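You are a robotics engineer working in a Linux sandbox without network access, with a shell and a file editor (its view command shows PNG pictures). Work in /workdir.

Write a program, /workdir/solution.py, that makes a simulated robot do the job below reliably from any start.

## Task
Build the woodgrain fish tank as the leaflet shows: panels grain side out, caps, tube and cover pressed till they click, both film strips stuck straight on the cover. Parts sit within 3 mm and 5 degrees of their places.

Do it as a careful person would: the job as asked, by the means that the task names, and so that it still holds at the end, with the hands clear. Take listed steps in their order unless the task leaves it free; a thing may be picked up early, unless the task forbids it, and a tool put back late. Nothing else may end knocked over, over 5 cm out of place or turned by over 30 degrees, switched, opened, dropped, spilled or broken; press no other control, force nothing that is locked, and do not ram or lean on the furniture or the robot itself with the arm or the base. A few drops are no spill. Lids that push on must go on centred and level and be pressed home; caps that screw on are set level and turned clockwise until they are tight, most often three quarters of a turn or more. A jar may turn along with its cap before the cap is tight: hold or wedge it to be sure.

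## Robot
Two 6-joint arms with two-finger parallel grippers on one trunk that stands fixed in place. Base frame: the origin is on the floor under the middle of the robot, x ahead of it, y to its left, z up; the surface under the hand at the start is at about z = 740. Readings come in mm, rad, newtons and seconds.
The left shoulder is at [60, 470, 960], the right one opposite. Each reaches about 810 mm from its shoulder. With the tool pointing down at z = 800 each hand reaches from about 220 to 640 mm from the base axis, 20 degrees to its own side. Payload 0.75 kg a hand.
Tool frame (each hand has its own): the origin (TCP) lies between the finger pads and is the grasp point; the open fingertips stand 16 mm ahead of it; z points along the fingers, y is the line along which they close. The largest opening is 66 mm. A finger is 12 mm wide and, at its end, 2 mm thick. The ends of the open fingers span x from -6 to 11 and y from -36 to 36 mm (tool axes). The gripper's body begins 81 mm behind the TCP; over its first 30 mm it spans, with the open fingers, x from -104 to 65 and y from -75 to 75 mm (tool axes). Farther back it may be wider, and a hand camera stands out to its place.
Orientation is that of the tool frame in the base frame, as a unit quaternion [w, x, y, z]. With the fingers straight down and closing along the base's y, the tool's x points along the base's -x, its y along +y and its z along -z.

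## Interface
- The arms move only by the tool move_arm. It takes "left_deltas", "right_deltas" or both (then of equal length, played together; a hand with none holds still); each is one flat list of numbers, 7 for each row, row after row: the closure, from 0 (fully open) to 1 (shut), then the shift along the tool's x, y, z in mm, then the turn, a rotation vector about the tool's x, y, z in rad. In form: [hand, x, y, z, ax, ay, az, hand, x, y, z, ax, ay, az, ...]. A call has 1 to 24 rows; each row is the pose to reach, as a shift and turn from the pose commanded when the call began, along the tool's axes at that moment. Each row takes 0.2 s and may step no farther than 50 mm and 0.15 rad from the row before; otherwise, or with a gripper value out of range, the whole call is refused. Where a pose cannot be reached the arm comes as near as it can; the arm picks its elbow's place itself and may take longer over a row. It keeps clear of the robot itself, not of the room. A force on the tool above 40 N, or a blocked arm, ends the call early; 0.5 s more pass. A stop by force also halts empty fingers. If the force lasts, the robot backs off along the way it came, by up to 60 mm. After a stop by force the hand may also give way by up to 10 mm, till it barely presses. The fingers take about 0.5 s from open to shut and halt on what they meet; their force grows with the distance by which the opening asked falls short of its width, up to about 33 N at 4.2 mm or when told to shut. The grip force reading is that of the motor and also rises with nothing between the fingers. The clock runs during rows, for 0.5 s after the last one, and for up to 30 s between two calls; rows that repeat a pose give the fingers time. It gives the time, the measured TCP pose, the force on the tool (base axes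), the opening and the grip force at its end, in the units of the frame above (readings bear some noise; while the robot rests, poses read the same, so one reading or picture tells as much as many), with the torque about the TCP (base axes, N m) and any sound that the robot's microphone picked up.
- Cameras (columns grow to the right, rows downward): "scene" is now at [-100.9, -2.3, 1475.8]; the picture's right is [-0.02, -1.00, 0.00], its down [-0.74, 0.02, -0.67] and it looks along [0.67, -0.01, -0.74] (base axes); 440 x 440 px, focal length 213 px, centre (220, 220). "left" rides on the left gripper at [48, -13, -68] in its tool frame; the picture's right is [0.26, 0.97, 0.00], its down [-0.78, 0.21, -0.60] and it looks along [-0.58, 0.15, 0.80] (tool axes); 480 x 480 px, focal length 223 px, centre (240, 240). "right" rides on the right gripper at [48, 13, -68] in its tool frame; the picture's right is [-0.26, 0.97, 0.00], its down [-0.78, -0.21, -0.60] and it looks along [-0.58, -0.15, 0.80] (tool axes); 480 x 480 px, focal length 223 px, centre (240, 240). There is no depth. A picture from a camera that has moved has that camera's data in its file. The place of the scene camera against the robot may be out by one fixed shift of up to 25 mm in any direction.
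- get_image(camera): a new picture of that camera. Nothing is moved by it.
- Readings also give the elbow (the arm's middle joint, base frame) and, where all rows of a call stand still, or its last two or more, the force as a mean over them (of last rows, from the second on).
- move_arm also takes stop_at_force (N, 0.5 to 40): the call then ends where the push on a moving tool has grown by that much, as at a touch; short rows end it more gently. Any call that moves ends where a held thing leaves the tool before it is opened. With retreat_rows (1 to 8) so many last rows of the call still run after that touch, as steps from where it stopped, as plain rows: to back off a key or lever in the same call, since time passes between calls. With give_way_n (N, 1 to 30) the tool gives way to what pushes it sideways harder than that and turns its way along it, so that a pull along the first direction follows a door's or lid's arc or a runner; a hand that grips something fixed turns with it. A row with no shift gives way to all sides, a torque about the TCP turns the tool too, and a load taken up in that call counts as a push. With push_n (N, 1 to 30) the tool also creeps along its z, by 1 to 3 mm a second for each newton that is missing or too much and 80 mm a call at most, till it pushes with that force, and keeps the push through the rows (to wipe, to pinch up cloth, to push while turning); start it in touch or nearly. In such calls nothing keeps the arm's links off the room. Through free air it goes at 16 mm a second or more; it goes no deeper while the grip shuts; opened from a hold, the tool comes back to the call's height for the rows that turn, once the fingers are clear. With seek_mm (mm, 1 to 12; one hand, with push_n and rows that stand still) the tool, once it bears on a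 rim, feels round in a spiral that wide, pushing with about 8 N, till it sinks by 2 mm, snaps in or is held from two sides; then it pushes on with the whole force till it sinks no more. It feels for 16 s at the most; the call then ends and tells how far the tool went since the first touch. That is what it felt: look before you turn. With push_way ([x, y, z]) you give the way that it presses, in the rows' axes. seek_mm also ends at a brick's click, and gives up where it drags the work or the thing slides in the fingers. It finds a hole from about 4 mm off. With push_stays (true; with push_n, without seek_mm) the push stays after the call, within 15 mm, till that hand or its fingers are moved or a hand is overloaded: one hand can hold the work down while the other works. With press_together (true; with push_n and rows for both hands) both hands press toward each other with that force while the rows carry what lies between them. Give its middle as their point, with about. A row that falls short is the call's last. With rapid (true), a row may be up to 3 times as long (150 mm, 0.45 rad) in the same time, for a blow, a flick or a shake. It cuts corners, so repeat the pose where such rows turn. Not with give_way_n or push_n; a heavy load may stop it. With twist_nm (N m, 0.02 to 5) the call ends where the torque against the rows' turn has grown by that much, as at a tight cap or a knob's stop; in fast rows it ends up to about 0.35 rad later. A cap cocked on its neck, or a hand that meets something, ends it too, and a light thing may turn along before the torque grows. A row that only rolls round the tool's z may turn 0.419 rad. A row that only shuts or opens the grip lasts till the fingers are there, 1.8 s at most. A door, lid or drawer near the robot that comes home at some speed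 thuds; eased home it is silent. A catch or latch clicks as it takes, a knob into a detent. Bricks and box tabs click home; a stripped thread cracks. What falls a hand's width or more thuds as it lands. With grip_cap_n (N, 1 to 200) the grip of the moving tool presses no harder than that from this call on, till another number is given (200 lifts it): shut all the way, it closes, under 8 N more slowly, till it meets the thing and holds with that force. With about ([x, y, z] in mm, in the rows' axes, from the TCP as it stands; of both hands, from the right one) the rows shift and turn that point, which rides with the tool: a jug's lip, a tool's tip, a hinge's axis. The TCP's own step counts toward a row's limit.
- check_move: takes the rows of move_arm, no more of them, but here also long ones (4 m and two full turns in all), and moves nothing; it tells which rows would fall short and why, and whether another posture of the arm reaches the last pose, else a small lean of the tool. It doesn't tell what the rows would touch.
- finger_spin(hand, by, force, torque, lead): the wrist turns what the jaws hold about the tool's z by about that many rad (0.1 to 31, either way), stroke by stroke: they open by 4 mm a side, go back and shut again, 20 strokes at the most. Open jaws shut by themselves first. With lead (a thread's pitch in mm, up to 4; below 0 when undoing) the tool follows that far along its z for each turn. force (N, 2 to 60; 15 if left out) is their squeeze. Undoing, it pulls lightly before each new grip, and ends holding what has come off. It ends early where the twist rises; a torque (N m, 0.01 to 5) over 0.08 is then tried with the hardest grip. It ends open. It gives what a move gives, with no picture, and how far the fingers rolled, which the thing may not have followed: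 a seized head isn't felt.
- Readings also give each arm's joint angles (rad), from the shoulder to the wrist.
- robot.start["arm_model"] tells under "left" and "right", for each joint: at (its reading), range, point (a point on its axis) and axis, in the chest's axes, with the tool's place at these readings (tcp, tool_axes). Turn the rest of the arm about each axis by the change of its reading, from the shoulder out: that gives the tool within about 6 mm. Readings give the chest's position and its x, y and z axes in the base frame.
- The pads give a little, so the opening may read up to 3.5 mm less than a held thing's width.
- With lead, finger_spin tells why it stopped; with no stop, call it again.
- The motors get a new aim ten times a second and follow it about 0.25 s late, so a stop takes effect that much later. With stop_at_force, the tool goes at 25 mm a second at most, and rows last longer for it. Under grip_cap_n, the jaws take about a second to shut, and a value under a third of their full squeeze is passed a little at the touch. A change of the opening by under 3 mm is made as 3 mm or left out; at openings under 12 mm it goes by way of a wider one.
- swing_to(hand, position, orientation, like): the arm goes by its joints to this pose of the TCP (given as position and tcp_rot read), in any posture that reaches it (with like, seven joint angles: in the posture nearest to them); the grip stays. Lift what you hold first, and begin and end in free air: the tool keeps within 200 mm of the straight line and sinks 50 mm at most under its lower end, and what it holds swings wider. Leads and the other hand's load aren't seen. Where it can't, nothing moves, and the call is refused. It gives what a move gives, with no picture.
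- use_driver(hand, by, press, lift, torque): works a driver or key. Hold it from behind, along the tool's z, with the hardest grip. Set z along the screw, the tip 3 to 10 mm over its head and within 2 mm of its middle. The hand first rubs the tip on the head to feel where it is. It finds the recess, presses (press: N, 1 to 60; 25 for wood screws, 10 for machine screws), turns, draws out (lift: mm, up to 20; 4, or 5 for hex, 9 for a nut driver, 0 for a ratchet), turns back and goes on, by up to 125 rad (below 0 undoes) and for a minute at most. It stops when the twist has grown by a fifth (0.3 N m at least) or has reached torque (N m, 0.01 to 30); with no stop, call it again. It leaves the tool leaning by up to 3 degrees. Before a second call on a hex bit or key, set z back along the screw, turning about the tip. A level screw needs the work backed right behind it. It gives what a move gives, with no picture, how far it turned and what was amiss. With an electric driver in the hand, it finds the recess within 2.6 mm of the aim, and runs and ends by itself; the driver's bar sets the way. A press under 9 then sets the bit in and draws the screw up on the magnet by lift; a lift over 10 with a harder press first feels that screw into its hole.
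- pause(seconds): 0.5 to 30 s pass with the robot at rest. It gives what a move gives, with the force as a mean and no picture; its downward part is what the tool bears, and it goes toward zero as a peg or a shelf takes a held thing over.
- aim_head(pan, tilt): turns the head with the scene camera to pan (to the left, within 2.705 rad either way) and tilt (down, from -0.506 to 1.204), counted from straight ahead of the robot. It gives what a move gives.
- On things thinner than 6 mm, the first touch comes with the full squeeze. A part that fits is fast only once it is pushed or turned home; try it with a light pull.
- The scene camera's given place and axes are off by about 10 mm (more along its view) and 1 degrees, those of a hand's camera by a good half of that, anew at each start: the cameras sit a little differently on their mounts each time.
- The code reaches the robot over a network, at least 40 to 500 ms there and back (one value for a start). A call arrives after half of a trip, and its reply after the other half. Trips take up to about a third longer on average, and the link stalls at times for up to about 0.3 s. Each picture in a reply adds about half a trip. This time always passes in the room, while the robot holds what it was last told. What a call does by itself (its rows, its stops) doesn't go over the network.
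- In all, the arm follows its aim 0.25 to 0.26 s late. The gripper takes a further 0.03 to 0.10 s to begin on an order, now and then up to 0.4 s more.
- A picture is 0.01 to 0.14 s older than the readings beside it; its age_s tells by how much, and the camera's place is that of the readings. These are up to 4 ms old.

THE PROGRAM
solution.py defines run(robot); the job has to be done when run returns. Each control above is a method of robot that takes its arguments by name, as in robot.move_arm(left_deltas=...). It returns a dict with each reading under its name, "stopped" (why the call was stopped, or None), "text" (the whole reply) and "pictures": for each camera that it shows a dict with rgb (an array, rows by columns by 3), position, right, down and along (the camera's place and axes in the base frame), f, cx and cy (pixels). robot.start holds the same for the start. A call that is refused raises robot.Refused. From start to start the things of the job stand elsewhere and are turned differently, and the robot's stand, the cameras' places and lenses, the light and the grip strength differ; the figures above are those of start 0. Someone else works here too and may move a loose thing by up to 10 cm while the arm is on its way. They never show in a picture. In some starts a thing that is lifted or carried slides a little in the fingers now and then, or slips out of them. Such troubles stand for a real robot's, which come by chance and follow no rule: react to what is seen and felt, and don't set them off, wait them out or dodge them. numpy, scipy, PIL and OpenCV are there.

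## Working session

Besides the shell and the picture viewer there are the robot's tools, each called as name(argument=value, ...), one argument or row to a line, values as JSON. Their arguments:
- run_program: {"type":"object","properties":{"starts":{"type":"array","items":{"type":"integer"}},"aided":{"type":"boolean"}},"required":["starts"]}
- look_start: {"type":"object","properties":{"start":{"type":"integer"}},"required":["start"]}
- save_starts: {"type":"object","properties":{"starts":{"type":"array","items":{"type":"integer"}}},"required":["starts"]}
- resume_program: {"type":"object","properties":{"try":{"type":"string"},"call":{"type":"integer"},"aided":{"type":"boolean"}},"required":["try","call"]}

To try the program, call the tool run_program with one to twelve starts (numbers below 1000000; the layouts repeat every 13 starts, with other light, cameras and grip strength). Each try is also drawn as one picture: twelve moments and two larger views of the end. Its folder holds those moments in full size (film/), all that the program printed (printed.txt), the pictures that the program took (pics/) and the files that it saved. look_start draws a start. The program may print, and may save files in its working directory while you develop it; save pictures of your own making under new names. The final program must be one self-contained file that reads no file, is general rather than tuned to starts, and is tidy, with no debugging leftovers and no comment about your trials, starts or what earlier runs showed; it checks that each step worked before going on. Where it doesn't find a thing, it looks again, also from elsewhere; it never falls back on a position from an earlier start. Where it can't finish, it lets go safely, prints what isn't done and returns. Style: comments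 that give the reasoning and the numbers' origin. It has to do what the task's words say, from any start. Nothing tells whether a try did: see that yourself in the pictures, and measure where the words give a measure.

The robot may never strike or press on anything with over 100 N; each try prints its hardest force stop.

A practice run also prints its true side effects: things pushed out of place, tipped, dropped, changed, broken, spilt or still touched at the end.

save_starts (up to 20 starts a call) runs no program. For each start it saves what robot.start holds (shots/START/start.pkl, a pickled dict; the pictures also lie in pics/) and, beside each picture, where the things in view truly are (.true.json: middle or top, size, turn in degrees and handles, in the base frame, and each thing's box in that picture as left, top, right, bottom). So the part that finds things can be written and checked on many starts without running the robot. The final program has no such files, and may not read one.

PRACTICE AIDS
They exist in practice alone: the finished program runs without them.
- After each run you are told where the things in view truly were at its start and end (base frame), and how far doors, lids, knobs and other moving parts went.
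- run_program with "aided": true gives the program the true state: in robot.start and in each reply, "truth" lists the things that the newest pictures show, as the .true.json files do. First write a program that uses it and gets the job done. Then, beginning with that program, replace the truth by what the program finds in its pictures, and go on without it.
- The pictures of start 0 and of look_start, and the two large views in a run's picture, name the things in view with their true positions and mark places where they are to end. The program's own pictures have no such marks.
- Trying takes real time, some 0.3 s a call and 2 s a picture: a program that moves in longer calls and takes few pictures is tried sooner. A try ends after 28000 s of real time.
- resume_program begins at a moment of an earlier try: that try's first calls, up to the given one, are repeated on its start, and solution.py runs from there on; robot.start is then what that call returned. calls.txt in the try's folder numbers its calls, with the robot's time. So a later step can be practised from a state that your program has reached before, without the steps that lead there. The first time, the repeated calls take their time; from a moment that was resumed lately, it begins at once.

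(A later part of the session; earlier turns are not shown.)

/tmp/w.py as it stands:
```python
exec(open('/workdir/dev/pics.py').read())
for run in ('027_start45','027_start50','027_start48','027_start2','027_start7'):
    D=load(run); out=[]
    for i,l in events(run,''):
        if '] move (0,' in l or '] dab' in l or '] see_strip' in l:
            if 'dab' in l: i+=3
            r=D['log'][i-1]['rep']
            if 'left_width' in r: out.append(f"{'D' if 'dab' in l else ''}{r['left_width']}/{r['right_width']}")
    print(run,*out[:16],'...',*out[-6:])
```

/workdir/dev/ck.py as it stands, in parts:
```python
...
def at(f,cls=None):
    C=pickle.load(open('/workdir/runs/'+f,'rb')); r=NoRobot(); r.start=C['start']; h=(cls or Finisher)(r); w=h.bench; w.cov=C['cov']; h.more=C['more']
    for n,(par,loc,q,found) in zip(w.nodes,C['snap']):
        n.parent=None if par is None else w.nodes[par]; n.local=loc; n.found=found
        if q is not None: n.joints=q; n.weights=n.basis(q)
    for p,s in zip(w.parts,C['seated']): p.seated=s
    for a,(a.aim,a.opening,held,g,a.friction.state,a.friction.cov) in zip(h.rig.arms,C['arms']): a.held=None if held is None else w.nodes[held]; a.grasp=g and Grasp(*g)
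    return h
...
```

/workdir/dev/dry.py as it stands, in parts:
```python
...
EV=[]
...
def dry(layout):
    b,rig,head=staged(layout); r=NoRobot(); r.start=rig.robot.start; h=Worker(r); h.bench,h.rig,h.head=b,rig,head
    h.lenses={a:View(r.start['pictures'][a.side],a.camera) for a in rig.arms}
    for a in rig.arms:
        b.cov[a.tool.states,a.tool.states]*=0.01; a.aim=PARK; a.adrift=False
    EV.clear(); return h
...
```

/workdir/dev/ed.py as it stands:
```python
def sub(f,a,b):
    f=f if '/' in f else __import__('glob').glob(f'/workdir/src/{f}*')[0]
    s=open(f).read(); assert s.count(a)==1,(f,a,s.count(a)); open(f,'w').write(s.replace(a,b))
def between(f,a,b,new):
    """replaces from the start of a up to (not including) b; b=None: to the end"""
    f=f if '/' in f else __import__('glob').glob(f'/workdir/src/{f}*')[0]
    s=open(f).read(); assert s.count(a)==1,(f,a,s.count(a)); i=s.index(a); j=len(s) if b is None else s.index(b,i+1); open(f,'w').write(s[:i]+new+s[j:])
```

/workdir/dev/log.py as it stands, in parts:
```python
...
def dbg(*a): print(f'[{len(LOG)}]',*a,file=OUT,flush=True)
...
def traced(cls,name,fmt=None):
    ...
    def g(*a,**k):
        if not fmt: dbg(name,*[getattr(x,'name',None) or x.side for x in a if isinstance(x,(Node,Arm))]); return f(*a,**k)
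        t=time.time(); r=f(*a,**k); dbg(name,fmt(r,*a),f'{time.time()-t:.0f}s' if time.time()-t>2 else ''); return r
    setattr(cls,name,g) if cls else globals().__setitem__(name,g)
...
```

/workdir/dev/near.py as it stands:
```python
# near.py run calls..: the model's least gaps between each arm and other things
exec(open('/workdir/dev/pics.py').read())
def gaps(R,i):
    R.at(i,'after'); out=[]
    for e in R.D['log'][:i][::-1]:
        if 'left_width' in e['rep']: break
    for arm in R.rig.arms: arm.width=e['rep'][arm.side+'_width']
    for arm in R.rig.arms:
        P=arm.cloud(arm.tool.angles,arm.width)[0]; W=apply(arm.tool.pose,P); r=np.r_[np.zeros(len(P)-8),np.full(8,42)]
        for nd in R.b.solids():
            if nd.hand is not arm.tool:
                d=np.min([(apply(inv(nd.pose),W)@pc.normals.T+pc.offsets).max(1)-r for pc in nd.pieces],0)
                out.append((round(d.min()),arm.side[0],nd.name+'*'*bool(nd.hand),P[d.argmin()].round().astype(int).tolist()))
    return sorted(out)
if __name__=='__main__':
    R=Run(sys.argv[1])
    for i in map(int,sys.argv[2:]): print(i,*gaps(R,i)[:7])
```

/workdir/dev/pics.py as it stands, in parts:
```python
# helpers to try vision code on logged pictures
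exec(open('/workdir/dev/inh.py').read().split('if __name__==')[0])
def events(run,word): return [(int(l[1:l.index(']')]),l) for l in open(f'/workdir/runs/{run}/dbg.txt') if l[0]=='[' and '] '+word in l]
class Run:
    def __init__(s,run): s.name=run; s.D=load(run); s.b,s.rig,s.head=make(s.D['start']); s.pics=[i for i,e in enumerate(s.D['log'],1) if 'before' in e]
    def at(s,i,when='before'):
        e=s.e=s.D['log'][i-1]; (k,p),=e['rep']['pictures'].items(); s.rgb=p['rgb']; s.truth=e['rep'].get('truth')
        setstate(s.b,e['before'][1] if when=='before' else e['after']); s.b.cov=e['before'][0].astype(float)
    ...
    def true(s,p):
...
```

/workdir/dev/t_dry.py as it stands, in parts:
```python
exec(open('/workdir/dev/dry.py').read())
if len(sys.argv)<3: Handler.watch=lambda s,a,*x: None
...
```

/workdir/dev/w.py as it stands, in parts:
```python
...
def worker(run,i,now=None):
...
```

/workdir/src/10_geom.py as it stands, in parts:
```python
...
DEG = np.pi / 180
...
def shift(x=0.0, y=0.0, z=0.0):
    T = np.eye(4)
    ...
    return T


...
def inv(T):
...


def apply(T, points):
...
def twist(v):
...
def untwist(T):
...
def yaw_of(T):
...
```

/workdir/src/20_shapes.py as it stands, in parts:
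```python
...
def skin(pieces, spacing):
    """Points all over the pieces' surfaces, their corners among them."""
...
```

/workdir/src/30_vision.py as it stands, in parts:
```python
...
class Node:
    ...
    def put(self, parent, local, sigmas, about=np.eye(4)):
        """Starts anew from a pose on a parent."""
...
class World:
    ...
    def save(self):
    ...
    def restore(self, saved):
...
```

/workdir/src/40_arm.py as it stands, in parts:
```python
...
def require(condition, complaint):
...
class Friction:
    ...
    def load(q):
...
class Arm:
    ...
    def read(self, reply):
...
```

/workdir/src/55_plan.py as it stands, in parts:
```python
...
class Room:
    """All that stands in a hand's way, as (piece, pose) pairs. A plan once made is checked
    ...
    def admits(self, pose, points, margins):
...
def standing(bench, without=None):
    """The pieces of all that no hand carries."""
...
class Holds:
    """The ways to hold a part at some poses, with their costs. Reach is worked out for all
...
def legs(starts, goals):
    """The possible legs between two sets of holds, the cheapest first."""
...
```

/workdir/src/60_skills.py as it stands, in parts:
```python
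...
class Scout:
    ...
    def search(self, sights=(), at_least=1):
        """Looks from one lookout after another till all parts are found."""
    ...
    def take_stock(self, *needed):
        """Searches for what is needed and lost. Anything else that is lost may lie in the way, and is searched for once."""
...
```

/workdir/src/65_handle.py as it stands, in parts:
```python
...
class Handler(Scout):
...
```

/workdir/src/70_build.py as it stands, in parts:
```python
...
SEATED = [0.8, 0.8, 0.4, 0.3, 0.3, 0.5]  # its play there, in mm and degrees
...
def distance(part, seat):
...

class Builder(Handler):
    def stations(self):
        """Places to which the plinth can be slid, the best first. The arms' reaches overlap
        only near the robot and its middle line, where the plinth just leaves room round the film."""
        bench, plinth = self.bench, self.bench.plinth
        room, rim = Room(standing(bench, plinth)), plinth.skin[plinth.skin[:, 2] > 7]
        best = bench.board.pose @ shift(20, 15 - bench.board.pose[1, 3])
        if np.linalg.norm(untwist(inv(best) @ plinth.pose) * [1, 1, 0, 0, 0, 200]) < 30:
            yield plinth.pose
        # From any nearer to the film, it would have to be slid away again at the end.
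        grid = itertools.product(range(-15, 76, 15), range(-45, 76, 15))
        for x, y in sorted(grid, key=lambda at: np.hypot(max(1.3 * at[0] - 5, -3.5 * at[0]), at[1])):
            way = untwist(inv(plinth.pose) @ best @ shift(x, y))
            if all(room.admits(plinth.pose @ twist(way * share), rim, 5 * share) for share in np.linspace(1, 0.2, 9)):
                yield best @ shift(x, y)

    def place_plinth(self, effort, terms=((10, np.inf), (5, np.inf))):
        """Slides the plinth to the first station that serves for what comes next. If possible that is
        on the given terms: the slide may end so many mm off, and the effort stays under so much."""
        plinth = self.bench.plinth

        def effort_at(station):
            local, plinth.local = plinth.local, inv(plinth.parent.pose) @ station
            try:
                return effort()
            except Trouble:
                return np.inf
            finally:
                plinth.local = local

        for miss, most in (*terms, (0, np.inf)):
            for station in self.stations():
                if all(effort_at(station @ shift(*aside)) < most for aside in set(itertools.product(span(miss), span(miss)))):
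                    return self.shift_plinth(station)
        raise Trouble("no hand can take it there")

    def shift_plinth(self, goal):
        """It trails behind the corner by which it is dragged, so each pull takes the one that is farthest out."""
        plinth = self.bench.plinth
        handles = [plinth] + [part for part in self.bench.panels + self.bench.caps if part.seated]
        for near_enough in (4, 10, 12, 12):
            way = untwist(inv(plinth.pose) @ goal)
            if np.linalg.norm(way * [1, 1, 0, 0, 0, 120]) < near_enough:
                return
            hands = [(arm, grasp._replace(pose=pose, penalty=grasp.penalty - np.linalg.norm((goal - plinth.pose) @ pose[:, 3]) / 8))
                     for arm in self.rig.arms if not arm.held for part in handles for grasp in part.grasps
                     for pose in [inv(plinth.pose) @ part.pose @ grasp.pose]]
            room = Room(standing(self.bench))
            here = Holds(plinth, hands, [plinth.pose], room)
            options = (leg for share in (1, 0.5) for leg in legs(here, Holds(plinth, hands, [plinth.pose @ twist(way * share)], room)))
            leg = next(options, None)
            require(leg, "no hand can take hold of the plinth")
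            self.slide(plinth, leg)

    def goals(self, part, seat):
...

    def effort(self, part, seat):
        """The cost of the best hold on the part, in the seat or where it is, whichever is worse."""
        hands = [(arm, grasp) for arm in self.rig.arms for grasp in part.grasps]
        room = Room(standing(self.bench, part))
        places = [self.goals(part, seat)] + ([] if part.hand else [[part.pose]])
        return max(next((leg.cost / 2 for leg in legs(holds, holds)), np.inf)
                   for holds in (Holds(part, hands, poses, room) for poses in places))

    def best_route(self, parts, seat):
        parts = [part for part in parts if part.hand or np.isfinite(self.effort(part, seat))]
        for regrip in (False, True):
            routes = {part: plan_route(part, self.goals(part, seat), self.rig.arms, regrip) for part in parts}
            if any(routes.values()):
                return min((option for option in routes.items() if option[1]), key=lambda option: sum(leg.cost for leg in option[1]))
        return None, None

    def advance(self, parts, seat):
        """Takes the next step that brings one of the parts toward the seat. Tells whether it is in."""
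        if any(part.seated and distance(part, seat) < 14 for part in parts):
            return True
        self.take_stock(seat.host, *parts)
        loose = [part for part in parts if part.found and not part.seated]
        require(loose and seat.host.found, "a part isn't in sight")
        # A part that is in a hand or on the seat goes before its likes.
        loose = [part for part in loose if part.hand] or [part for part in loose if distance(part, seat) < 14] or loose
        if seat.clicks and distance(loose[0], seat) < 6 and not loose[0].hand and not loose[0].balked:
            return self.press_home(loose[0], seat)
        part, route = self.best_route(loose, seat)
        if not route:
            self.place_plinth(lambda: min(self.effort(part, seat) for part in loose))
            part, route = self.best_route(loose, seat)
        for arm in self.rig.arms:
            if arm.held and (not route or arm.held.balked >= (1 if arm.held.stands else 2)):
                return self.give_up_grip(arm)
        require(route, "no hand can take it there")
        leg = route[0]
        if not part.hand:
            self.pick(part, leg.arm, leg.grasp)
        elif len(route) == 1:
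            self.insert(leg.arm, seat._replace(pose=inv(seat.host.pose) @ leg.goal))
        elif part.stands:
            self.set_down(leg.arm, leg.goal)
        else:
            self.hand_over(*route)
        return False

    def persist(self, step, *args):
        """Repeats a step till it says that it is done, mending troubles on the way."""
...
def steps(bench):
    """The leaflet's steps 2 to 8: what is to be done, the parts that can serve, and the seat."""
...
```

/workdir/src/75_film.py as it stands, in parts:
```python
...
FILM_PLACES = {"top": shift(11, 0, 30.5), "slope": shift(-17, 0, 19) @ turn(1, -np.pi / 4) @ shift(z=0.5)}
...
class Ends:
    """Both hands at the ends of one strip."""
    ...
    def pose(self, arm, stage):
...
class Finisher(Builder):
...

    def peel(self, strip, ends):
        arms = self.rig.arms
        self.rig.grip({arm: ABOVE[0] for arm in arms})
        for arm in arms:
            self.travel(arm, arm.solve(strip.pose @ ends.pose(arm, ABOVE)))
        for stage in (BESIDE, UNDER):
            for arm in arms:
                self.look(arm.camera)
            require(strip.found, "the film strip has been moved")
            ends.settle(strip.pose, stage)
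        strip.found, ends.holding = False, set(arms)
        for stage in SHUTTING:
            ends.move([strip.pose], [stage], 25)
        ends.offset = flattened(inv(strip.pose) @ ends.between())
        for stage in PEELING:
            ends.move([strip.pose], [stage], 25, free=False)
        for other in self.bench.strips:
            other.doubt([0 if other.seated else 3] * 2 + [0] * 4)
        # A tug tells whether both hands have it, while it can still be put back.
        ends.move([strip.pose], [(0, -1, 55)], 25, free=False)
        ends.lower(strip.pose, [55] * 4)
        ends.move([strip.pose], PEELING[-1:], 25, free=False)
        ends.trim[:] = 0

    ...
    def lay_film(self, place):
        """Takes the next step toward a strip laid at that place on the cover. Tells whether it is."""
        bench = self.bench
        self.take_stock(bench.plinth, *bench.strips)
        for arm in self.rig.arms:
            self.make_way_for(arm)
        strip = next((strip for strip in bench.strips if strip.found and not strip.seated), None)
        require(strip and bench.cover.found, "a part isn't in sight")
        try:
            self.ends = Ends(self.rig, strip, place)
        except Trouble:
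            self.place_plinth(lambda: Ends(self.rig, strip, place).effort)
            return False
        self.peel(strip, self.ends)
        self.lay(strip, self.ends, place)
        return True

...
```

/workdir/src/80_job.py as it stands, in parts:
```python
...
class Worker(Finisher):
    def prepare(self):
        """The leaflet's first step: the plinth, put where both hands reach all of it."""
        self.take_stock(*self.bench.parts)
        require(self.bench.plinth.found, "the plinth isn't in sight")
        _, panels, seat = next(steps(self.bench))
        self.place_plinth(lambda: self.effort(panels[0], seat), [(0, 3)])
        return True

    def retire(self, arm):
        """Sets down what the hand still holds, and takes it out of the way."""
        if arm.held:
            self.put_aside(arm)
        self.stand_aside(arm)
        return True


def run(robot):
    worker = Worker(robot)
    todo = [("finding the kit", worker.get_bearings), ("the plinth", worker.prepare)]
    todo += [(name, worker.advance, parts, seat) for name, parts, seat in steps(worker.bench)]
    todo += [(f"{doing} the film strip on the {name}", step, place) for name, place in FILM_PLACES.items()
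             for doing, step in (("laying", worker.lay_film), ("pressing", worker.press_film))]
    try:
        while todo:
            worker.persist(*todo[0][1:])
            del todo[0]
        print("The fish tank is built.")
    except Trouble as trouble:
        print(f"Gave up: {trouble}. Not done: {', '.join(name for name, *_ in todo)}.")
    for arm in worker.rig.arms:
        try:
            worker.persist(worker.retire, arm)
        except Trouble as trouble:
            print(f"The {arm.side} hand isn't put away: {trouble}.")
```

```bash
cd /workdir && cat > dev/fmap.py <<'E'
import sys,re
_a=sys.argv[1:]
exec(open('/workdir/dev/w.py').read())
for run in _a:
    i=int(re.search(r'\[(\d+)\] ===== 14 ',open(f'/workdir/runs/{run}/dbg.txt').read())[1])
    h=worker(run,i); b=h.bench; B=b.board.pose
    print(run,'board',B[:2,3].round(),round(yaw_of(B)/DEG,1),'plinth',apply(inv(B),b.plinth.pose[:3,3]).round(), b.plinth.pose[:2,3].round())
    strips=sorted(b.strips,key=lambda s:s.pose[0,3]); S=list(steps(b))
    def ch(e): return '.' if not np.isfinite(e) else str(min(int(e),9))
    ys=range(-30,76,15); print('      ',*[f'{y:<8d}' for y in ys])
    for x in range(10,71,10):
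        row=[]
        for y in ys:
            b.plinth.local=inv(b.plinth.parent.pose)@B@shift(x,y-B[1,3]); s=''
            for k in (0,):
                name,parts,seat=S[k]
                hide=[p for p in b.parts if p.seated]
                for p in hide: p.found=False
                p=parts[0]; hands=[(a,g) for a in h.rig.arms for g in p.grasps]; H=Holds(p,hands,h.goals(p,seat),Room(standing(b,p)))
                s+=ch(next((l.cost/2 for l in legs(H,H)),np.inf))
                for p in hide: p.found=True
            s+='|'
            for k in (8,9,10,11):
                name,parts,seat=S[k]; hide=[S[j][1][0] for j in range(k,12)]
                for p in hide: p.found=False
                p=parts[0]; hands=[(a,g) for a in h.rig.arms for g in p.grasps]; H=Holds(p,hands,h.goals(p,seat),Room(standing(b,p)))
                e=next((l.cost/2 for l in legs(H,H)),np.inf); m=e if k==8 else max(m,e)
                for p in hide: p.found=True
            s+=ch(m)+'|'
            for st,pl,gone in ((0,'top',None),(1,'slope',0),(1,'top',None),(0,'slope',1)):
                if gone is not None: strips[gone].found=False
                try: s+=ch(Ends(h.rig,strips[st],FILM_PLACES[pl]).effort)
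                except Trouble: s+='.'
                for q in strips: q.found=True
            row.append(s)
        print(f'{x:4d}  ',*row,flush=True)
E
(timeout 560 python3 dev/fmap.py 033_start61 033_start58 > /tmp/m1.txt 2>&1 &  timeout 560 python3 dev/fmap.py 033_start73 033_start62 > /tmp/m2.txt 2>&1; wait); cat /tmp/m1.txt /tmp/m2.txt
```

```text
033_start61 board [443.  44.] -0.0 plinth [18.  0.  1.] [461.  44.]
       -30      -15      0        15       30       45       60       75      
  10   0|0|.... 0|0|.... 0|0|1..1 0|0|0..0 0|0|0..0 0|0|0..0 0|0|0..0 0|0|0..0
  20   0|0|1..1 0|0|1..1 0|0|1001 0|0|0000 0|0|0000 0|0|0..0 0|0|0..0 0|0|0..0
  30   0|0|1..1 0|0|1..1 0|0|1001 0|0|0000 0|0|0000 0|0|0000 0|0|0000 0|0|0000
  40   0|0|1..1 0|0|1..1 1|0|0000 0|0|0000 0|0|0000 0|0|0000 0|0|0000 0|0|0000
  50   0|0|0..0 1|0|0..0 1|0|0000 1|0|0000 1|0|0000 0|0|0000 0|0|0000 0|0|0000
  60   1|0|0..0 1|0|0..0 2|0|0000 1|0|0000 1|0|0000 1|0|0000 0|0|0000 0|0|0000
  70   1|0|0..0 2|0|0..0 4|0|0000 2|0|0000 1|0|0000 1|0|0000 1|0|0000 0|0|0000
033_start58 board [493.   2.] 0.2 plinth [20. 42.  0.] [513.  45.]
       -30      -15      0        15       30       45       60       75      
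  10   1|0|0..0 1|0|0..0 2|0|0110 1|0|0..0 1|0|0..0 0|0|1..1 0|0|2..2 0|0|2..2
  20   1|0|0000 2|0|0000 3|0|0110 2|0|0110 1|0|0110 1|0|1..1 1|0|1..1 0|0|1..1
  30   2|0|0000 4|0|0000 .|1|0000 4|0|0000 2|0|0000 1|0|1..1 1|0|1..1 1|0|1..1
  40   .|1|0000 .|2|0000 .|2|0000 .|1|0000 4|0|0000 3|0|0..0 2|0|0..0 1|0|1..1
  50   .|2|1111 .|2|0000 .|4|0000 .|2|0000 .|2|0000 .|1|0110 4|0|0..0 2|0|0..0
  60   .|3|1111 .|.|1111 .|.|1111 .|.|0000 .|3|0000 .|2|0110 .|1|0..0 .|0|1..1
  70   .|.|1111 .|.|1111 .|.|1111 .|.|1111 .|.|1111 .|3|1111 .|2|1..1 .|1|2..2
033_start73 board [487.  51.] 0.0 plinth [ 16. -22.  -0.] [503.  29.]
       -30      -15      0        15       30       45       60       75      
  10   1|0|.... 1|0|.... 1|0|.... 1|0|0..0 1|0|0..0 0|0|0..0 0|0|0..0 0|0|0..0
  20   1|0|.... 2|0|0..0 3|0|0..0 2|0|0000 1|0|0000 1|0|0000 0|0|0..0 0|0|0..0
  30   2|0|0..0 3|0|0..0 .|1|0..0 3|0|0000 2|0|0000 1|0|0000 1|0|0000 1|0|0000
  40   4|0|0..0 .|1|0..0 .|2|0..0 .|1|0000 4|0|0000 2|0|0000 1|0|0000 1|0|0000
  50   .|1|1..1 .|2|0..0 .|3|0..0 .|2|0000 .|2|0000 .|1|0000 3|0|0000 2|0|0000
  60   .|2|1..1 .|4|1..1 .|.|1..1 .|.|0000 .|3|0000 .|2|0000 .|1|0000 4|0|1111
  70   .|.|1..1 .|.|1..1 .|.|1221 .|.|1111 .|.|0000 .|3|0000 .|2|1111 .|1|2222
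033_start62 board [444.  50.] -0.1 plinth [ 14. -38.   1.] [459.  12.]
       -30      -15      0        15       30       45       60       75      
  10   0|0|.... 0|0|.... 0|0|.... 0|0|0..0 0|0|0..0 0|0|0..0 0|0|0..0 0|0|0..0
  20   0|0|1..1 0|0|1..1 0|0|1..1 0|0|0000 0|0|0000 0|0|0000 0|0|0..0 0|0|0..0
  30   0|0|1..1 0|0|1..1 0|0|1..1 0|0|0000 0|0|0000 0|0|0000 0|0|0000 0|0|0000
  40   0|0|1..1 1|0|1..1 1|0|0..0 1|0|0000 0|0|0000 0|0|0000 0|0|0000 0|0|0000
  50   1|0|0..0 1|0|0..0 1|0|0..0 1|0|0000 1|0|0000 0|0|0000 0|0|0000 0|0|0000
  60   1|0|0..0 2|0|0..0 3|0|0..0 1|0|0000 1|0|0000 1|0|0000 0|0|0000 0|0|0000
  70   3|0|0..0 3|0|0..0 4|0|0..0 3|0|0000 2|0|0000 1|0|0000 1|0|0000 1|0|0000
```

```bash
cd /workdir && cat > /tmp/b.py <<'E'
exec(open('/workdir/dev/w.py').read())
h=worker('033_start68',29); b=h.bench; B=b.board.pose
print('board',B[:2,3].round(),yaw_of(B)/DEG)
for p in b.parts: print(p.name,p.found,apply(inv(B),p.pose[:3,3]).round(),round(yaw_of(inv(B)@p.pose)/DEG),round(p.pose[2,2],2),end=' | ')
print()
_,panels,seat=next(steps(b)); loc=b.plinth.local
for st in list(h.stations()):
    b.plinth.local=inv(b.plinth.parent.pose)@st
    p=panels[0]; hands=[(a,g) for a in h.rig.arms for g in p.grasps]; R=Room(standing(b,p))
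    es=[next((l.cost/2 for l in legs(H,H)),np.inf) for H in (Holds(p,hands,P,R) for P in (h.goals(p,seat),[p.pose]))]
    print(apply(inv(B),st[:3,3]).round()[:2],np.round(es,1),end='; ')
    b.plinth.local=loc
E
python3 /tmp/b.py; grep -n "def save" -A22 src/30_vision.py; grep -n "def put" -A22 src/30_vision.py
```

```text
board [494.   5.] 0.4124772090959051
leaflet True [334.  12.  -9.] -5 1.0 | plinth True [52. 25. -1.] 9 1.0 | hood False [ 0. -0.  0.] 0 1.0 | cover False [ 0. -0.  0.] 0 1.0 | tank False [ 0. -0.  0.] 0 1.0 | long panel True [-10. 280.   8.] 0 1.0 | long panel True [-49. 280.   8.] 0 1.0 | short panel True [-87. 280.   8.] 0 1.0 | short panel True [-125.  280.    8.] 0 1.0 | film strip True [-135.   -0.   24.] 0 1.0 | film strip True [-80.  -0.  24.] 0 1.0 | tube True [-109. -300.   19.] 0 1.0 | cap False [ 0. -0.  0.] 0 1.0 | cap False [ 0. -0.  0.] 0 1.0 | cap False [ 0. -0.  0.] 0 1.0 | cap False [ 0. -0.  0.] 0 1.0 | 
[20. 10.] [2.4 0. ]; [35. 10.] [inf  0.]; [20. -5.] [4.1 0. ]; [20. 25.] [1.7 0. ]; [35. -5.] [inf  0.]; [35. 25.] [4. 0.]; [ 20. -20.] [3.7 0. ]; [20. 40.] [1.3 0. ]; [ 35. -20.] [inf  0.]; [35. 40.] [2.4 0. ]; [50. 10.] [inf  0.]; [50. -5.] [inf  0.]; [50. 25.] [inf  0.]; [ 20. -35.] [2. 0.]; [20. 55.] [1.1 0. ]; [ 50. -20.] [inf  0.]; [50. 40.] [inf  0.]; [ 35. -35.] [inf  0.]; [35. 55.] [1.7 0. ]; [65. 10.] [inf  0.]; [65. -5.] [inf  0.]; [65. 25.] [inf  0.]; [ 50. -35.] [inf  0.]; [50. 55.] [4.3 0. ]; [ 65. -20.] [inf  0.]; [65. 40.] [inf  0.]; [ 65. -35.] [inf  0.]; [65. 55.] [inf  0.]; [80. 10.] [inf  0.]; [80. -5.] [inf  0.]; [80. 25.] [inf  0.]; [ 80. -20.] [inf  0.]; [80. 40.] [inf  0.]; [ 80. -35.] [inf  0.]; [80. 55.] [inf  0.]; [95. 10.] [inf  0.]; [95. -5.] [inf  0.]; [95. 25.] [inf  0.]; [80. 70.] [inf  0.]; [ 95. -20.]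 [inf  0.]; [95. 40.] [inf  0.]; [ 95. -35.] [inf  0.]; [95. 55.] [inf  0.]; [80. 85.] [inf  0.]; [95. 70.] [inf  0.]; [95. 85.] [inf  0.]; 276:    def save(self):
277-        return self.cov.copy(), [(node.parent, node.local) for node in self.nodes]
278-
279-    def restore(self, saved):
280-        self.cov = saved[0].copy()
281-        for node, (parent, local) in zip(self.nodes, saved[1]):
282-            node.parent, node.local = parent, local
283-
284-    def nudge(self, change):
285-        for node in self.nodes:
286-            node.nudge(change[node.states])
287-
288-    def solids(self):
289-        return [node for node in self.nodes if node.pieces and node.found]
290-
291-    def marks(self, view, bodies, spacing=4.0):
292-        return Marks(view, bodies, [body for body in self.solids() if view.hands is None or not body.hand], spacing)
293-
294-    def search(self, marks, moved):
295-        """The change of the states that lays most edges on suitable steps of tone.
296-
297-        A cloud of guesses from the filter's own spread is drawn ever tighter round
298-        the best ones, on scores that are blurred ever less."""
36:    def put(self, parent, local, sigmas, about=np.eye(4)):
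37-        """Starts anew from a pose on a parent."""
38-        self.parent, self.local = parent, local.copy()
39-        self.world.cov[self.states, :] = self.world.cov[:, self.states] = 0
40-        self.doubt(sigmas, about)
41-
42-    def hand_to(self, parent):
43-        """Changes the carrier, keeping the pose and all that is known of it."""
44-        F = np.eye(len(self.world.cov))
45-        F[self.states] = np.linalg.solve(adjoint(self.pose), self.gain() - parent.gain())
46-        self.parent, self.local = parent, inv(parent.pose) @ self.pose
47-        self.world.cov = F @ self.world.cov @ F.T
48-
49-    @property
50-    def hand(self):
51-        """The tool that carries it, if any."""
52-        return self if isinstance(self, Tool) else self.parent and self.parent.hand
53-
54-    def rides_on(self, other):
55-        return self is other or (self.parent is not None and self.parent.rides_on(other))
56-
57-
58-class Fixture(Node):
```

```bash
cd /workdir && cat dev/ck.py | head -30; ls runs/033_start68; cat > /tmp/b.py <<'E'
exec(open('/workdir/dev/ck.py').read())
import glob
h=at('033_start68/ck29.pkl'); b=h.bench; B=b.board.pose
print('board',B[:2,3].round(),yaw_of(B)/DEG)
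for p in b.parts: 
  if 'panel' not in p.name: print(p.name,p.found,apply(inv(B),p.pose[:3,3]).round(),round(yaw_of(inv(B)@p.pose)/DEG),round(p.pose[2,2],2),end=' | ')
print()
_,panels,seat=next(steps(b)); loc=b.plinth.local
for st in list(h.stations()):
    b.plinth.local=inv(b.plinth.parent.pose)@st
    print(apply(inv(B),st[:3,3]).round()[:2],round(h.effort(panels[0],seat),1),end='; ')
    b.plinth.local=loc
E
python3 /tmp/b.py
```

```text
# offline: h=at('018_start7/ck393.pkl')
exec(open('/workdir/dev/fake.py').read())
np.set_printoptions(precision=1,suppress=True,linewidth=200)
class NoRobot:
    Refused=KeyError
def at(f,cls=None):
    C=pickle.load(open('/workdir/runs/'+f,'rb')); r=NoRobot(); r.start=C['start']; h=(cls or Finisher)(r); w=h.bench; w.cov=C['cov']; h.more=C['more']
    for n,(par,loc,q,found) in zip(w.nodes,C['snap']):
        n.parent=None if par is None else w.nodes[par]; n.local=loc; n.found=found
        if q is not None: n.joints=q; n.weights=n.basis(q)
    for p,s in zip(w.parts,C['seated']): p.seated=s
    for a,(a.aim,a.opening,held,g,a.friction.state,a.friction.cov) in zip(h.rig.arms,C['arms']): a.held=None if held is None else w.nodes[held]; a.grasp=g and Grasp(*g)
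    return h
def hits(b,arm,pose,opening,skip=()):
    q=arm.solve(pose); P,M=arm.cloud(q,opening); out=[f'{float(arm.strain(q)):.1f}']
    for nd in b.solids():
        if not nd.hand and nd not in skip:
            R=Room([(pc,nd.pose) for pc in nd.pieces])
            if not R.admits(pose,P,M): out.append((nd.name,next(p.round().astype(int).tolist() for p,m in zip(P,M) if not R.admits(pose,[p],m))))
    return out
calls.txt
ck29.pkl
dbg.txt
film
film.png
log.pkl
pics
printed.txt
solution.py
board [494.   5.] 0.4177292057665495
leaflet True [334.  12.  -9.] -5 1.0 | plinth True [52. 25. -1.] 9 1.0 | hood True [ 179. -339.   -1.] -4 0.99 | cover True [ -27. -301.   -0.] 0 1.0 | tank True [ 93. 270.  -1.] 0 1.0 | film strip True [-135.    0.   24.] 0 1.0 | film strip True [-80.   0.  24.] 0 1.0 | tube True [-109. -300.   19.] 0 1.0 | cap True [  98. -174.    0.] -1 1.0 | cap True [  25. -218.    0.] -2 1.0 | cap True [  67. -139.    0.] 0 1.0 | cap True [-111.   86.    0.] 2 1.0 | 
[20. 10.] inf; [35. 10.] inf; [20. -5.] inf; [20. 25.] inf; [35. -5.] inf; [35. 25.] inf; [20. 40.] inf; [35. 40.] inf; [50. 10.] inf; [50. -5.] inf; [50. 25.] inf; [50. 40.] inf; [65. 10.] inf; [65. -5.] inf; [65. 25.] inf; [65. 40.] inf; [80. 10.] inf; [80. -5.] inf; [80. 25.] inf; [80. 40.] inf; [95. 10.] inf; [95. -5.] inf; [95. 25.] inf; [95. 40.] inf; 
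```

```bash
cd /workdir && cat > dev/smap.py <<'E'
import sys
_a=sys.argv[1]
exec(open('/workdir/dev/dry.py').read())
def ch(e): return '.' if not np.isfinite(e) else str(min(int(e),9))
for L in map(int,_a.split(',')):
    h=dry(L); b=h.bench; B=b.board.pose; S=list(steps(b)); t=time.time()
    print(L,'board',B[:2,3].round()); ys=range(-75,46,15) if B[1,3]>25 else range(-45,76,15); print('    ',*[f'{y:<15d}' for y in ys])
    order=[b.panels[2],b.panels[3],b.panels[0],b.panels[1],*b.caps,b.tank,b.hood,b.tube,b.cover]
    for x in (15,25,35,45):
        row=[]
        for y in ys:
            saved=b.save(); b.plinth.local=inv(b.plinth.parent.pose)@B@shift(x,y); s=''
            for k,(p,(name,parts,seat)) in enumerate(zip(order,S)):
                hands=[(a,g) for a in h.rig.arms for g in p.grasps]; H=Holds(p,hands,h.goals(p,seat)[:1],Room(standing(b,p)))
                s+=ch(next((l.cost/2 for l in legs(H,H)),np.inf))
                p.put(seat.host,seat.pose,SEATED)
            s+='|'
            for st,pl in zip(b.strips,FILM_PLACES.values()):
                try: s+=ch(Ends(h.rig,st,pl).effort)
                except Trouble: s+='.'
            row.append(s); b.restore(saved)
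        print(f'{x:4d}',*row,flush=True)
    print(f'{time.time()-t:.0f}s')
E
python3 - <<'E'
import sys
exec(open('/workdir/dev/dry.py').read())
for L in range(13):
    b=dry(L).bench; print(L,b.board.pose[:2,3].round(),apply(inv(b.board.pose),b.plinth.pose[:3,3]).round()[:2],end='; ')
E
```

```text
0 [445.   0.] [64. 30.]; 1 [491.  48.] [57. -2.]; 2 [445.  50.] [55.  0.]; 3 [495.   0.] [51. 25.]; 4 [445. 100.] [89. -5.]; 5 [445. 100.] [38. 22.]; 6 [495.   0.] [50. 19.]; 7 [445.  50.] [86.  0.]; 8 [495.  50.] [ 70. -19.]; 9 [443.  44.] [40. 14.]; 10 [445.  50.] [55.  0.]; 11 [445.  50.] [55.  0.]; 12 [495.   0.] [55.  0.]; 
```

```bash
cd /workdir && (timeout 570 python3 dev/smap.py 4,3,0 > /tmp/m1.txt 2>&1 &  timeout 570 python3 dev/smap.py 8,7 > /tmp/m2.txt 2>&1; wait); cat /tmp/m1.txt /tmp/m2.txt
```

```text
4 board [445. 100.]
     -75             -60             -45             -30             -15             0               15              30              45             
  15 000000000000|.. 000000000000|.. 000000000000|11 000000000000|01 000000000000|01 000000000000|01 000000000000|01 000000000000|01 000000000000|0.
  25 000000000000|1. 000000000000|1. 000000000000|10 000000000000|00 000000000000|00 000000000000|00 000000000000|00 000000000000|01 000000000000|1.
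  35 000000000000|1. 000000000000|1. 000000000000|00 000000000000|00 000000000000|00 000000000000|00 000000000000|00 000000000000|01 000000000000|1.
  45 000000000000|1. 000000000000|0. 000000000000|00 000000000000|00 000000000000|00 000000000000|00 000000000000|00 000100000000|11 000100000000|1.
10s
3 board [495.   0.]
     -45             -30             -15             0               15              30              45              60              75             
  15 100000000000|00 100000000000|00 200000000000|00 300000000000|01 .00000000000|01 .00000000000|01 .00020000000|1. .000.0000000|2. .00000000000|2.
  25 100000000000|00 200000000000|00 400000000000|00 .00000000010|00 .00000000000|00 .00000000000|00 .000.0000000|1. .000.0000000|1. .00000000000|1.
  35 200000000000|11 400000000000|00 .00000000010|00 .00000000020|00 .00000000010|00 .00000000000|00 .000.0000000|1. .000.0000000|1. .00010000000|1.
  45 .00000000010|11 .00000000010|11 .00000000020|00 .00000000041|00 .00010000020|00 .00110000010|00 .001.0000010|0. .001.0000000|0. .001.0000000|1.
16s
0 board [445.   0.]
     -45             -30             -15             0               15              30              45              60              75             
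  15 000000000000|00 000000000000|00 000000000000|00 000000000000|01 000000000000|01 000000000000|01 000000000000|1. 0000.0000000|.. 000000000000|..
  25 000000000000|00 000000000000|00 000000000000|00 000000000000|00 000000000000|00 100000000000|00 000000000000|1. 0000.0000000|1. 000000000000|1.
  35 000000000000|00 000000000000|00 000000000000|00 100000000000|00 100000000000|00 100000000000|00 100010000000|0. 1000.0000000|1. 100000000000|1.
  45 000000000000|00 000000000000|00 100000000000|00 100000000000|00 100000000000|00 300100000000|00 100110000000|0. 1001.0000000|0. 1001.0000000|1.
16s
8 board [495.  50.]
     -75             -60             -45             -30             -15             0               15              30              45             
  15 100000000000|.. 200000000000|.. 300000000000|00 300000000000|00 200000000000|00 100000000000|01 100000000000|01 100000000000|01 100000000000|1.
  25 200000000000|0. 400000000000|0. .00000000010|00 300000000000|00 300000000000|00 200000000000|00 200000000000|00 300000000000|00 100000000000|1.
  35 .00000000010|0. .00000000020|0. .00000000020|00 .00000000010|00 400000000000|00 400000000000|00 300000000000|00 .00000000000|00 300010000000|1.
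  45 .00000000020|1. .00000000030|0. .00000000030|00 .00000000020|00 .00000000010|00 .00000000000|00 .00000000000|00 .00100000000|00 .01111000000|1.
13s
7 board [445.  50.]
     -75             -60             -45             -30             -15             0               15              30              45             
  15 000000000000|.. 000000000000|.. 000000000000|10 000000000000|00 000000000000|00 000000000000|01 000000000000|01 000000000000|01 000000000000|1.
  25 000000000000|1. 000000000000|1. 000000000000|10 000000000000|00 000000000000|00 000000000000|00 000000000000|00 000000000000|00 000000000000|1.
  35 000000000000|1. 000000000000|1. 100000000000|00 000000000000|00 000000000000|00 000000000000|00 000000000000|00 000000000000|00 000000000000|0.
  45 000000000000|1. 100000000000|0. 100000000000|00 100000000000|00 000000000000|00 000000000000|00 000000000000|00 000100000000|00 000100000000|0.
10s
```

```bash
cd /workdir && cat > dev/rd.py <<'E'
# rd.py run a b: readings of the moving hand
import sys,pickle,numpy as np
run=sys.argv[1]; a,b=map(int,sys.argv[2:4])
D=pickle.load(open(f'/workdir/runs/{run}/log.pkl','rb'))
for i,e in enumerate(D['log'],1):
    if a<=i<=b and e['name']!='get_image':
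        r=e['rep']
        print(i,*[f"{s[0].upper()}{len(e['kw'][s+'_deltas'])//7} {r[s+'_position']} w{r[s+'_width']} F{r[s+'_force']}" for s in ('left','right') if s+'_deltas' in e['kw']],r.get('stopped') or '')
E
python3 dev/rd.py 033_start61 567 597
```

```text
567 R4 [393.4, -71.8, 816.1] w24.8 F[0.9, 0.4, 0.2] 
568 R4 [393.4, -71.7, 816.2] w14.3 F[0.2, 0.9, -0.6] 
569 R17 [466.2, -140.4, 815.9] w14.3 F[-3.7, 2.2, 0.4] 
570 R4 [466.2, -140.4, 816.0] w25.2 F[0.2, 0.0, 0.4] 
571 R7 [467.1, -139.6, 861.2] w25.2 F[3.0, 1.4, -0.3] 
572 R12 [420.4, -121.2, 981.3] w25.2 F[-1.0, -0.5, -1.2] 
573 R4 [420.7, -120.9, 981.6] w65.8 F[-0.3, -0.1, 0.1] 
575 R8 [472.1, -137.0, 863.2] w65.8 F[1.0, 1.5, 0.1] 
577 R4 [471.4, -136.8, 863.0] w25.2 F[0.7, 1.2, 0.0] 
578 R7 [470.0, -141.0, 815.5] w25.2 F[-1.9, -0.3, 0.4] 
579 R4 [468.0, -138.0, 816.1] w25.2 F[-0.5, -0.2, -0.3] 
580 R4 [469.8, -137.5, 817.5] w25.2 F[2.8, 2.7, 0.1] 
581 R4 [469.5, -137.5, 817.2] w14.7 F[2.6, 1.2, -0.4] 
582 R24 [465.3, -139.9, 817.0] w14.7 F[3.7, 6.3, 0.0] 
583 R4 [465.2, -139.5, 817.2] w24.8 F[-0.5, 0.8, -0.1] 
584 R7 [463.9, -140.3, 858.3] w24.8 F[-1.7, -2.3, -1.1] 
585 R16 [418.4, -122.0, 985.7] w24.8 F[2.5, 2.8, 1.3] 
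586 R4 [418.5, -122.0, 985.8] w66.1 F[-0.6, -0.2, -1.0] 
588 R8 [469.1, -139.5, 866.9] w66.1 F[0.3, 0.0, -0.2] 
590 R4 [469.4, -140.6, 866.5] w25.5 F[3.7, 2.1, 1.1] 
591 R7 [466.5, -141.8, 815.1] w25.5 F[-0.5, -0.5, 0.5] 
592 R4 [468.8, -141.5, 817.6] w25.5 F[0.3, 0.2, 0.1] 
593 R4 [468.3, -140.7, 816.8] w25.5 F[3.9, 1.5, -0.5] 
594 R4 [467.4, -140.6, 816.7] w14.7 F[0.1, 1.2, 0.4] 
595 R24 [466.5, -140.5, 816.6] w14.7 F[-1.3, 3.7, 0.9] 
596 R4 [469.4, -144.0, 817.1] w24.8 F[-0.6, -0.2, 0.3] 
597 R7 [471.2, -143.1, 861.7] w24.5 F[1.5, 2.4, -1.4] 
```

```bash
cd /workdir && cat dev/ed.py && cat > /tmp/e.py <<'E'
exec(open('/workdir/dev/ed.py').read())
between('70','    def stations(self):','    def shift_plinth(self, goal):','''    def stations(self):
        """Places to which the plinth can be slid, with their costs: first where it is, then the best ones.

        The arms reach it best near the robot, but from under 25 mm behind the board's middle, or over 40 mm
        aside, it leaves no room at the film's ends. Turned a little, it offers one of them its far side."""
        bench, plinth = self.bench, self.bench.plinth
        room, rim = Room(standing(bench, plinth)), plinth.skin[plinth.skin[:, 2] > 7]
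        best, weights = bench.board.pose @ shift(32, -12), np.array([1, 0.6, 0, 0, 0, 120]) / 15
        yield np.linalg.norm(untwist(inv(best) @ plinth.pose) * weights) - 1.5, plinth.pose
        grid = np.array(list(itertools.product(range(-16, 65, 8), range(-60, 85, 12), [0], [0], [0], np.arange(-12, 13, 4) * DEG)))
        costs = np.linalg.norm(grid * weights, axis=1)
        for k in costs.argsort():
            way = untwist(inv(plinth.pose) @ best @ twist(grid[k]))
            if all(room.admits(plinth.pose @ twist(way * share), rim, 5 * share) for share in np.linspace(1, 0.2, 9)):
                yield costs[k], best @ twist(grid[k])

    def place_plinth(self, efforts):
        """Slides the plinth to the station where the worst of these efforts is least,
        allowing for a slide that ends 5 mm and 2 degrees off."""
        bench, plinth = self.bench, self.bench.plinth

        def worst_at(station, most):
            saved, worst = bench.save(), 0
            plinth.local = inv(plinth.parent.pose) @ station
            try:
                for worst in itertools.accumulate(efforts(), max):
                    if worst >= most:
                        break
            except Trouble:
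                worst = most
            bench.restore(saved)
            return min(worst, most)

        best, least = None, np.inf
        for index, (cost, station) in enumerate(self.stations()):
            if cost >= least:
                break
            if worst_at(station, least - cost) < least - cost:
                misses = np.array([[x, y, 0, 0, 0, 0.4 * DEG * x * y] for x in (-1, 1) for y in (-1, 1)]) * (5 if index else 2)
                cost += np.mean([worst_at(station @ twist(miss), 10) for miss in misses])
                best, least = (station, cost) if cost < least else (best, least)
        require(best is not None, "no hand can take it there")
        self.shift_plinth(best)

''')
sub('70','''    def best_route(self, parts, seat):''','''    def efforts_ahead(self):
        """Plays the steps that are left through on the model. How a part lies by its turn isn't known yet."""
        loose = [part for part in self.bench.parts if not part.seated]
        for _, parts, seat in steps(self.bench):
            if not taken(seat, parts):
                part = next(part for part in parts if part in loose)
                yield self.effort(part, [seat.host.pose @ seat.pose])
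                part.put(seat.host, seat.pose, SEATED)
                loose.remove(part)

    def best_route(self, parts, seat):''')
between('70','    def effort(self, part, seat):','    def efforts_ahead','''    def effort(self, part, poses):
        """The cost of the best hold on the part at any of these poses."""
        hands = [(arm, grasp) for arm in self.rig.arms for grasp in part.grasps]
        holds = Holds(part, hands, poses, Room(standing(self.bench, part)))
        return next((leg.cost / 2 for leg in legs(holds, holds)), np.inf)

    def effort_to_seat(self, part, seat):
        """That in the seat or where the part is, whichever is worse."""
        return max(self.effort(part, self.goals(part, seat)), 0 if part.hand else self.effort(part, [part.pose]))

''')
sub('70','np.isfinite(self.effort(part, seat))]','np.isfinite(self.effort_to_seat(part, seat))]')
sub('70','''        if any(part.seated and distance(part, seat) < 14 for part in parts):
''','''        if taken(seat, parts):
''')
sub('70','''lambda: min(self.effort(part, seat) for part in loose))''','''lambda: [min(self.effort_to_seat(part, seat) for part in loose)])''')
sub('70','''class Builder(Handler):''','''def taken(seat, parts):
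    return any(part.seated and distance(part, seat) < 14 for part in parts)


class Builder(Handler):''')
sub('75','''lambda: Ends(self.rig, strip, place).effort)''','''lambda: [Ends(self.rig, strip, place).effort])''')
sub('75','''    def peel(self, strip, ends):''','''    def efforts_ahead(self):
        yield from super().efforts_ahead()
        yield from (Ends(self.rig, strip, place).effort for strip, place in zip(self.bench.strips, FILM_PLACES.values()))

    def peel(self, strip, ends):''')
between('80','    def prepare(self):','    def retire','''    def prepare(self):
        """Puts the plinth where the hands can do all that is left. If there is no such place, each step finds its own."""
        self.take_stock(*self.bench.parts)
        require(self.bench.plinth.found, "the plinth isn't in sight")
        station = self.best_station(self.efforts_ahead)
        if station is not None:
            self.shift_plinth(station)
        return True

''')
sub('70','''    def place_plinth(self, efforts):
        """Slides the plinth to the station where the worst of these efforts is least,
        allowing for a slide that ends 5 mm and 2 degrees off."""''','''    def best_station(self, efforts):
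        """The one, if any, where the worst of these efforts is least, even if a slide ends 5 mm and 2 degrees off."""''')
sub('70','''        require(best is not None, "no hand can take it there")
        self.shift_plinth(best)
''','''        return best
''')
sub('70','''        plinth = self.bench.plinth
        handles =''','''        require(goal is not None, "no hand can take it there")
        plinth = self.bench.plinth
        handles =''')
sub('70','''self.place_plinth(lambda: [min(self.effort_to_seat(part, seat) for part in loose)])''','''self.shift_plinth(self.best_station(lambda: [min(self.effort_to_seat(part, seat) for part in loose)]))''')
sub('75','''self.place_plinth(lambda: [Ends(self.rig, strip, place).effort])''','''self.shift_plinth(self.best_station(lambda: [Ends(self.rig, strip, place).effort]))''')
sub('80','''    todo += [(name, worker.advance, parts, seat) for name, parts, seat in steps(worker.bench)]
''','''    for name, parts, seat in steps(worker.bench):
        if worker.bench.tank in parts:  # once that is in, only the round caps are left to drag the plinth by
            todo.append(("making room for the film", worker.prepare))
        todo.append((name, worker.advance, parts, seat))
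''')
E
python3 /tmp/e.py && sed -n 38,100p src/70_build.py | head -5
cat > dev/t_dry.py <<'E'
exec(open('/workdir/dev/dry.py').read())
if len(sys.argv)<3: Handler.watch=lambda s,a,*x: None
def at_(h):
    P=inv(h.bench.board.pose)@h.bench.plinth.pose; return f'({P[0,3]:.0f},{P[1,3]:.0f},{yaw_of(P)/DEG:.0f})'
def prep(h):
    t=time.time(); n=len(EV); h.persist(h.prepare); EV[n:]=[e for e in EV[n:] if e[0]!='!']; sv=h.bench.save()
    try: es=''.join('.' if not np.isfinite(e) else str(int(e)) for e in h.efforts_ahead())
    except Trouble: es='film!'
    h.bench.restore(sv); EV.append(f'{at_(h)}[{es},{time.time()-t:.0f}s]')
for s in map(int,sys.argv[1].split(',')):
    h=dry(s); b=h.bench; t=time.time()
    try:
        prep(h)
        for name,parts,seat in steps(b):
            if b.tank in parts: prep(h)
            h.persist(h.advance,parts,seat)
        for pl in FILM_PLACES.values(): h.persist(h.lay_film,pl); h.persist(h.press_film,pl)
        EV.append('OK')
    except Trouble: pass
    print(s,*[k for k,_ in itertools.groupby(EV)],f'{time.time()-t:.0f}s',flush=True)
E
(timeout 570 python3 dev/t_dry.py 3,6,12,8,1,0 > /tmp/m1.txt 2>&1 &  timeout 570 python3 dev/t_dry.py 2,4,5,7,9,10,11 > /tmp/m2.txt 2>&1; wait); cat /tmp/m1.txt /tmp/m2.txt
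```

```text
def sub(f,a,b):
    f=f if '/' in f else __import__('glob').glob(f'/workdir/src/{f}*')[0]
    s=open(f).read(); assert s.count(a)==1,(f,a,s.count(a)); open(f,'w').write(s.replace(a,b))
def between(f,a,b,new):
    """replaces from the start of a up to (not including) b; b=None: to the end"""
    f=f if '/' in f else __import__('glob').glob(f'/workdir/src/{f}*')[0]
    s=open(f).read(); assert s.count(a)==1,(f,a,s.count(a)); i=s.index(a); j=len(s) if b is None else s.index(b,i+1); open(f,'w').write(s[:i]+new+s[j:])


def taken(seat, parts):
    return any(part.seated and distance(part, seat) < 14 for part in parts)

3 slide (28,-0,-8)[10000000000011,27s] panL >ho panL >ho panL capL Pl24 capR Pr16 capR Pl0 capR Pr0 (28,-0,-8)[000011,2s] tanL hooR tubR Pr53 covR Pr38 film OK 47s
6 slide (29,-26,-8)[10000000000011,37s] panL >ho panL >ho panL capL Pl24 capR Pr16 capR Pl8 capR Pr0 (29,-26,-8)[000011,2s] tanL hooR >set hooR tubR Pr52 covR Pr38 film OK 57s
12 slide (29,-27,-8)[10010000000011,50s] panL >ho panL >ho panL capL Pl24 capR Pr16 capR Pl8 capR Pr0 (29,-27,-8)[000011,2s] tanL hooR tubR Pr53 covR Pr37 film OK 70s
8 slide (20,1,4)[10000000000001,33s] panL >ho panL capL Pl8 capR Pr24 capR Pl0 capR Pr8 (20,1,4)[000001,2s] tanL hooR !no hand can take it there 71s
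1 slide (20,-0,4)[10000000000001,32s] panL >ho panL capL Pl8 capR Pr24 capR Pl0 capR Pr8 slide (36,-13,-0)[000000,3s] tanL hooR tubR >ho Pl52 covR Pl38 film OK 48s
0 slide (30,-15,0)[00000000000000,2s] panL >ho panL capL Pl16 capR Pr8 capR Pl0 capR Pr0 (30,-15,0)[000000,1s] tanL hooR tubR Pr45 covR Pr30 film OK 15s
2 slide (28,-14,0)[00000000000000,5s] panL >ho panL capL Pl8 capR Pr16 capL Pl0 capR Pr0 (28,-14,0)[000000,1s] tanL hooR tubR Pl38 covR Pl30 film OK 18s
4 slide (28,-12,-0)[00000000000000,3s] panL capL Pl8 capR Pr24 capR Pl0 capR Pr8 (28,-12,-0)[000000,1s] tanL hooR tubL Pl30 covR Pl23 film OK 9s
5 slide (33,-16,-0)[00000000000000,4s] panL capL Pl8 capR Pr24 capR Pl0 capR >set capR Pr8 (33,-16,-0)[000000,1s] tanL hooR tubL Pl30 covR Pl22 film OK 74s
7 slide (28,-13,0)[00000000000000,2s] panL >ho panL capL Pl8 capR Pr16 capR Pl0 capR Pr0 (28,-13,0)[000000,1s] tanL hooR tubR Pl38 covR Pl30 film OK 15s
9 (40,14,-3)[00000000000000,2s] panL capL Pl8 capR Pr24 capR Pl0 capR Pr0 (40,14,-3)[000000,1s] tanL hooR tubR Pl38 covR Pl30 film OK 8s
10 slide (28,-14,0)[00000000000000,4s] panL >ho panL capL Pl8 capR Pr16 capR Pl0 capR Pr0 (28,-14,0)[000000,1s] tanL hooR tubR Pl38 covR Pl30 film OK 17s
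11 slide (28,-14,0)[00000000000000,5s] panL >ho panL capL Pl8 capR Pr16 capR Pl0 capR Pr0 (28,-14,0)[000000,1s] tanL hooR >set hooR tubR Pl38 covR Pl30 film OK 19s
```

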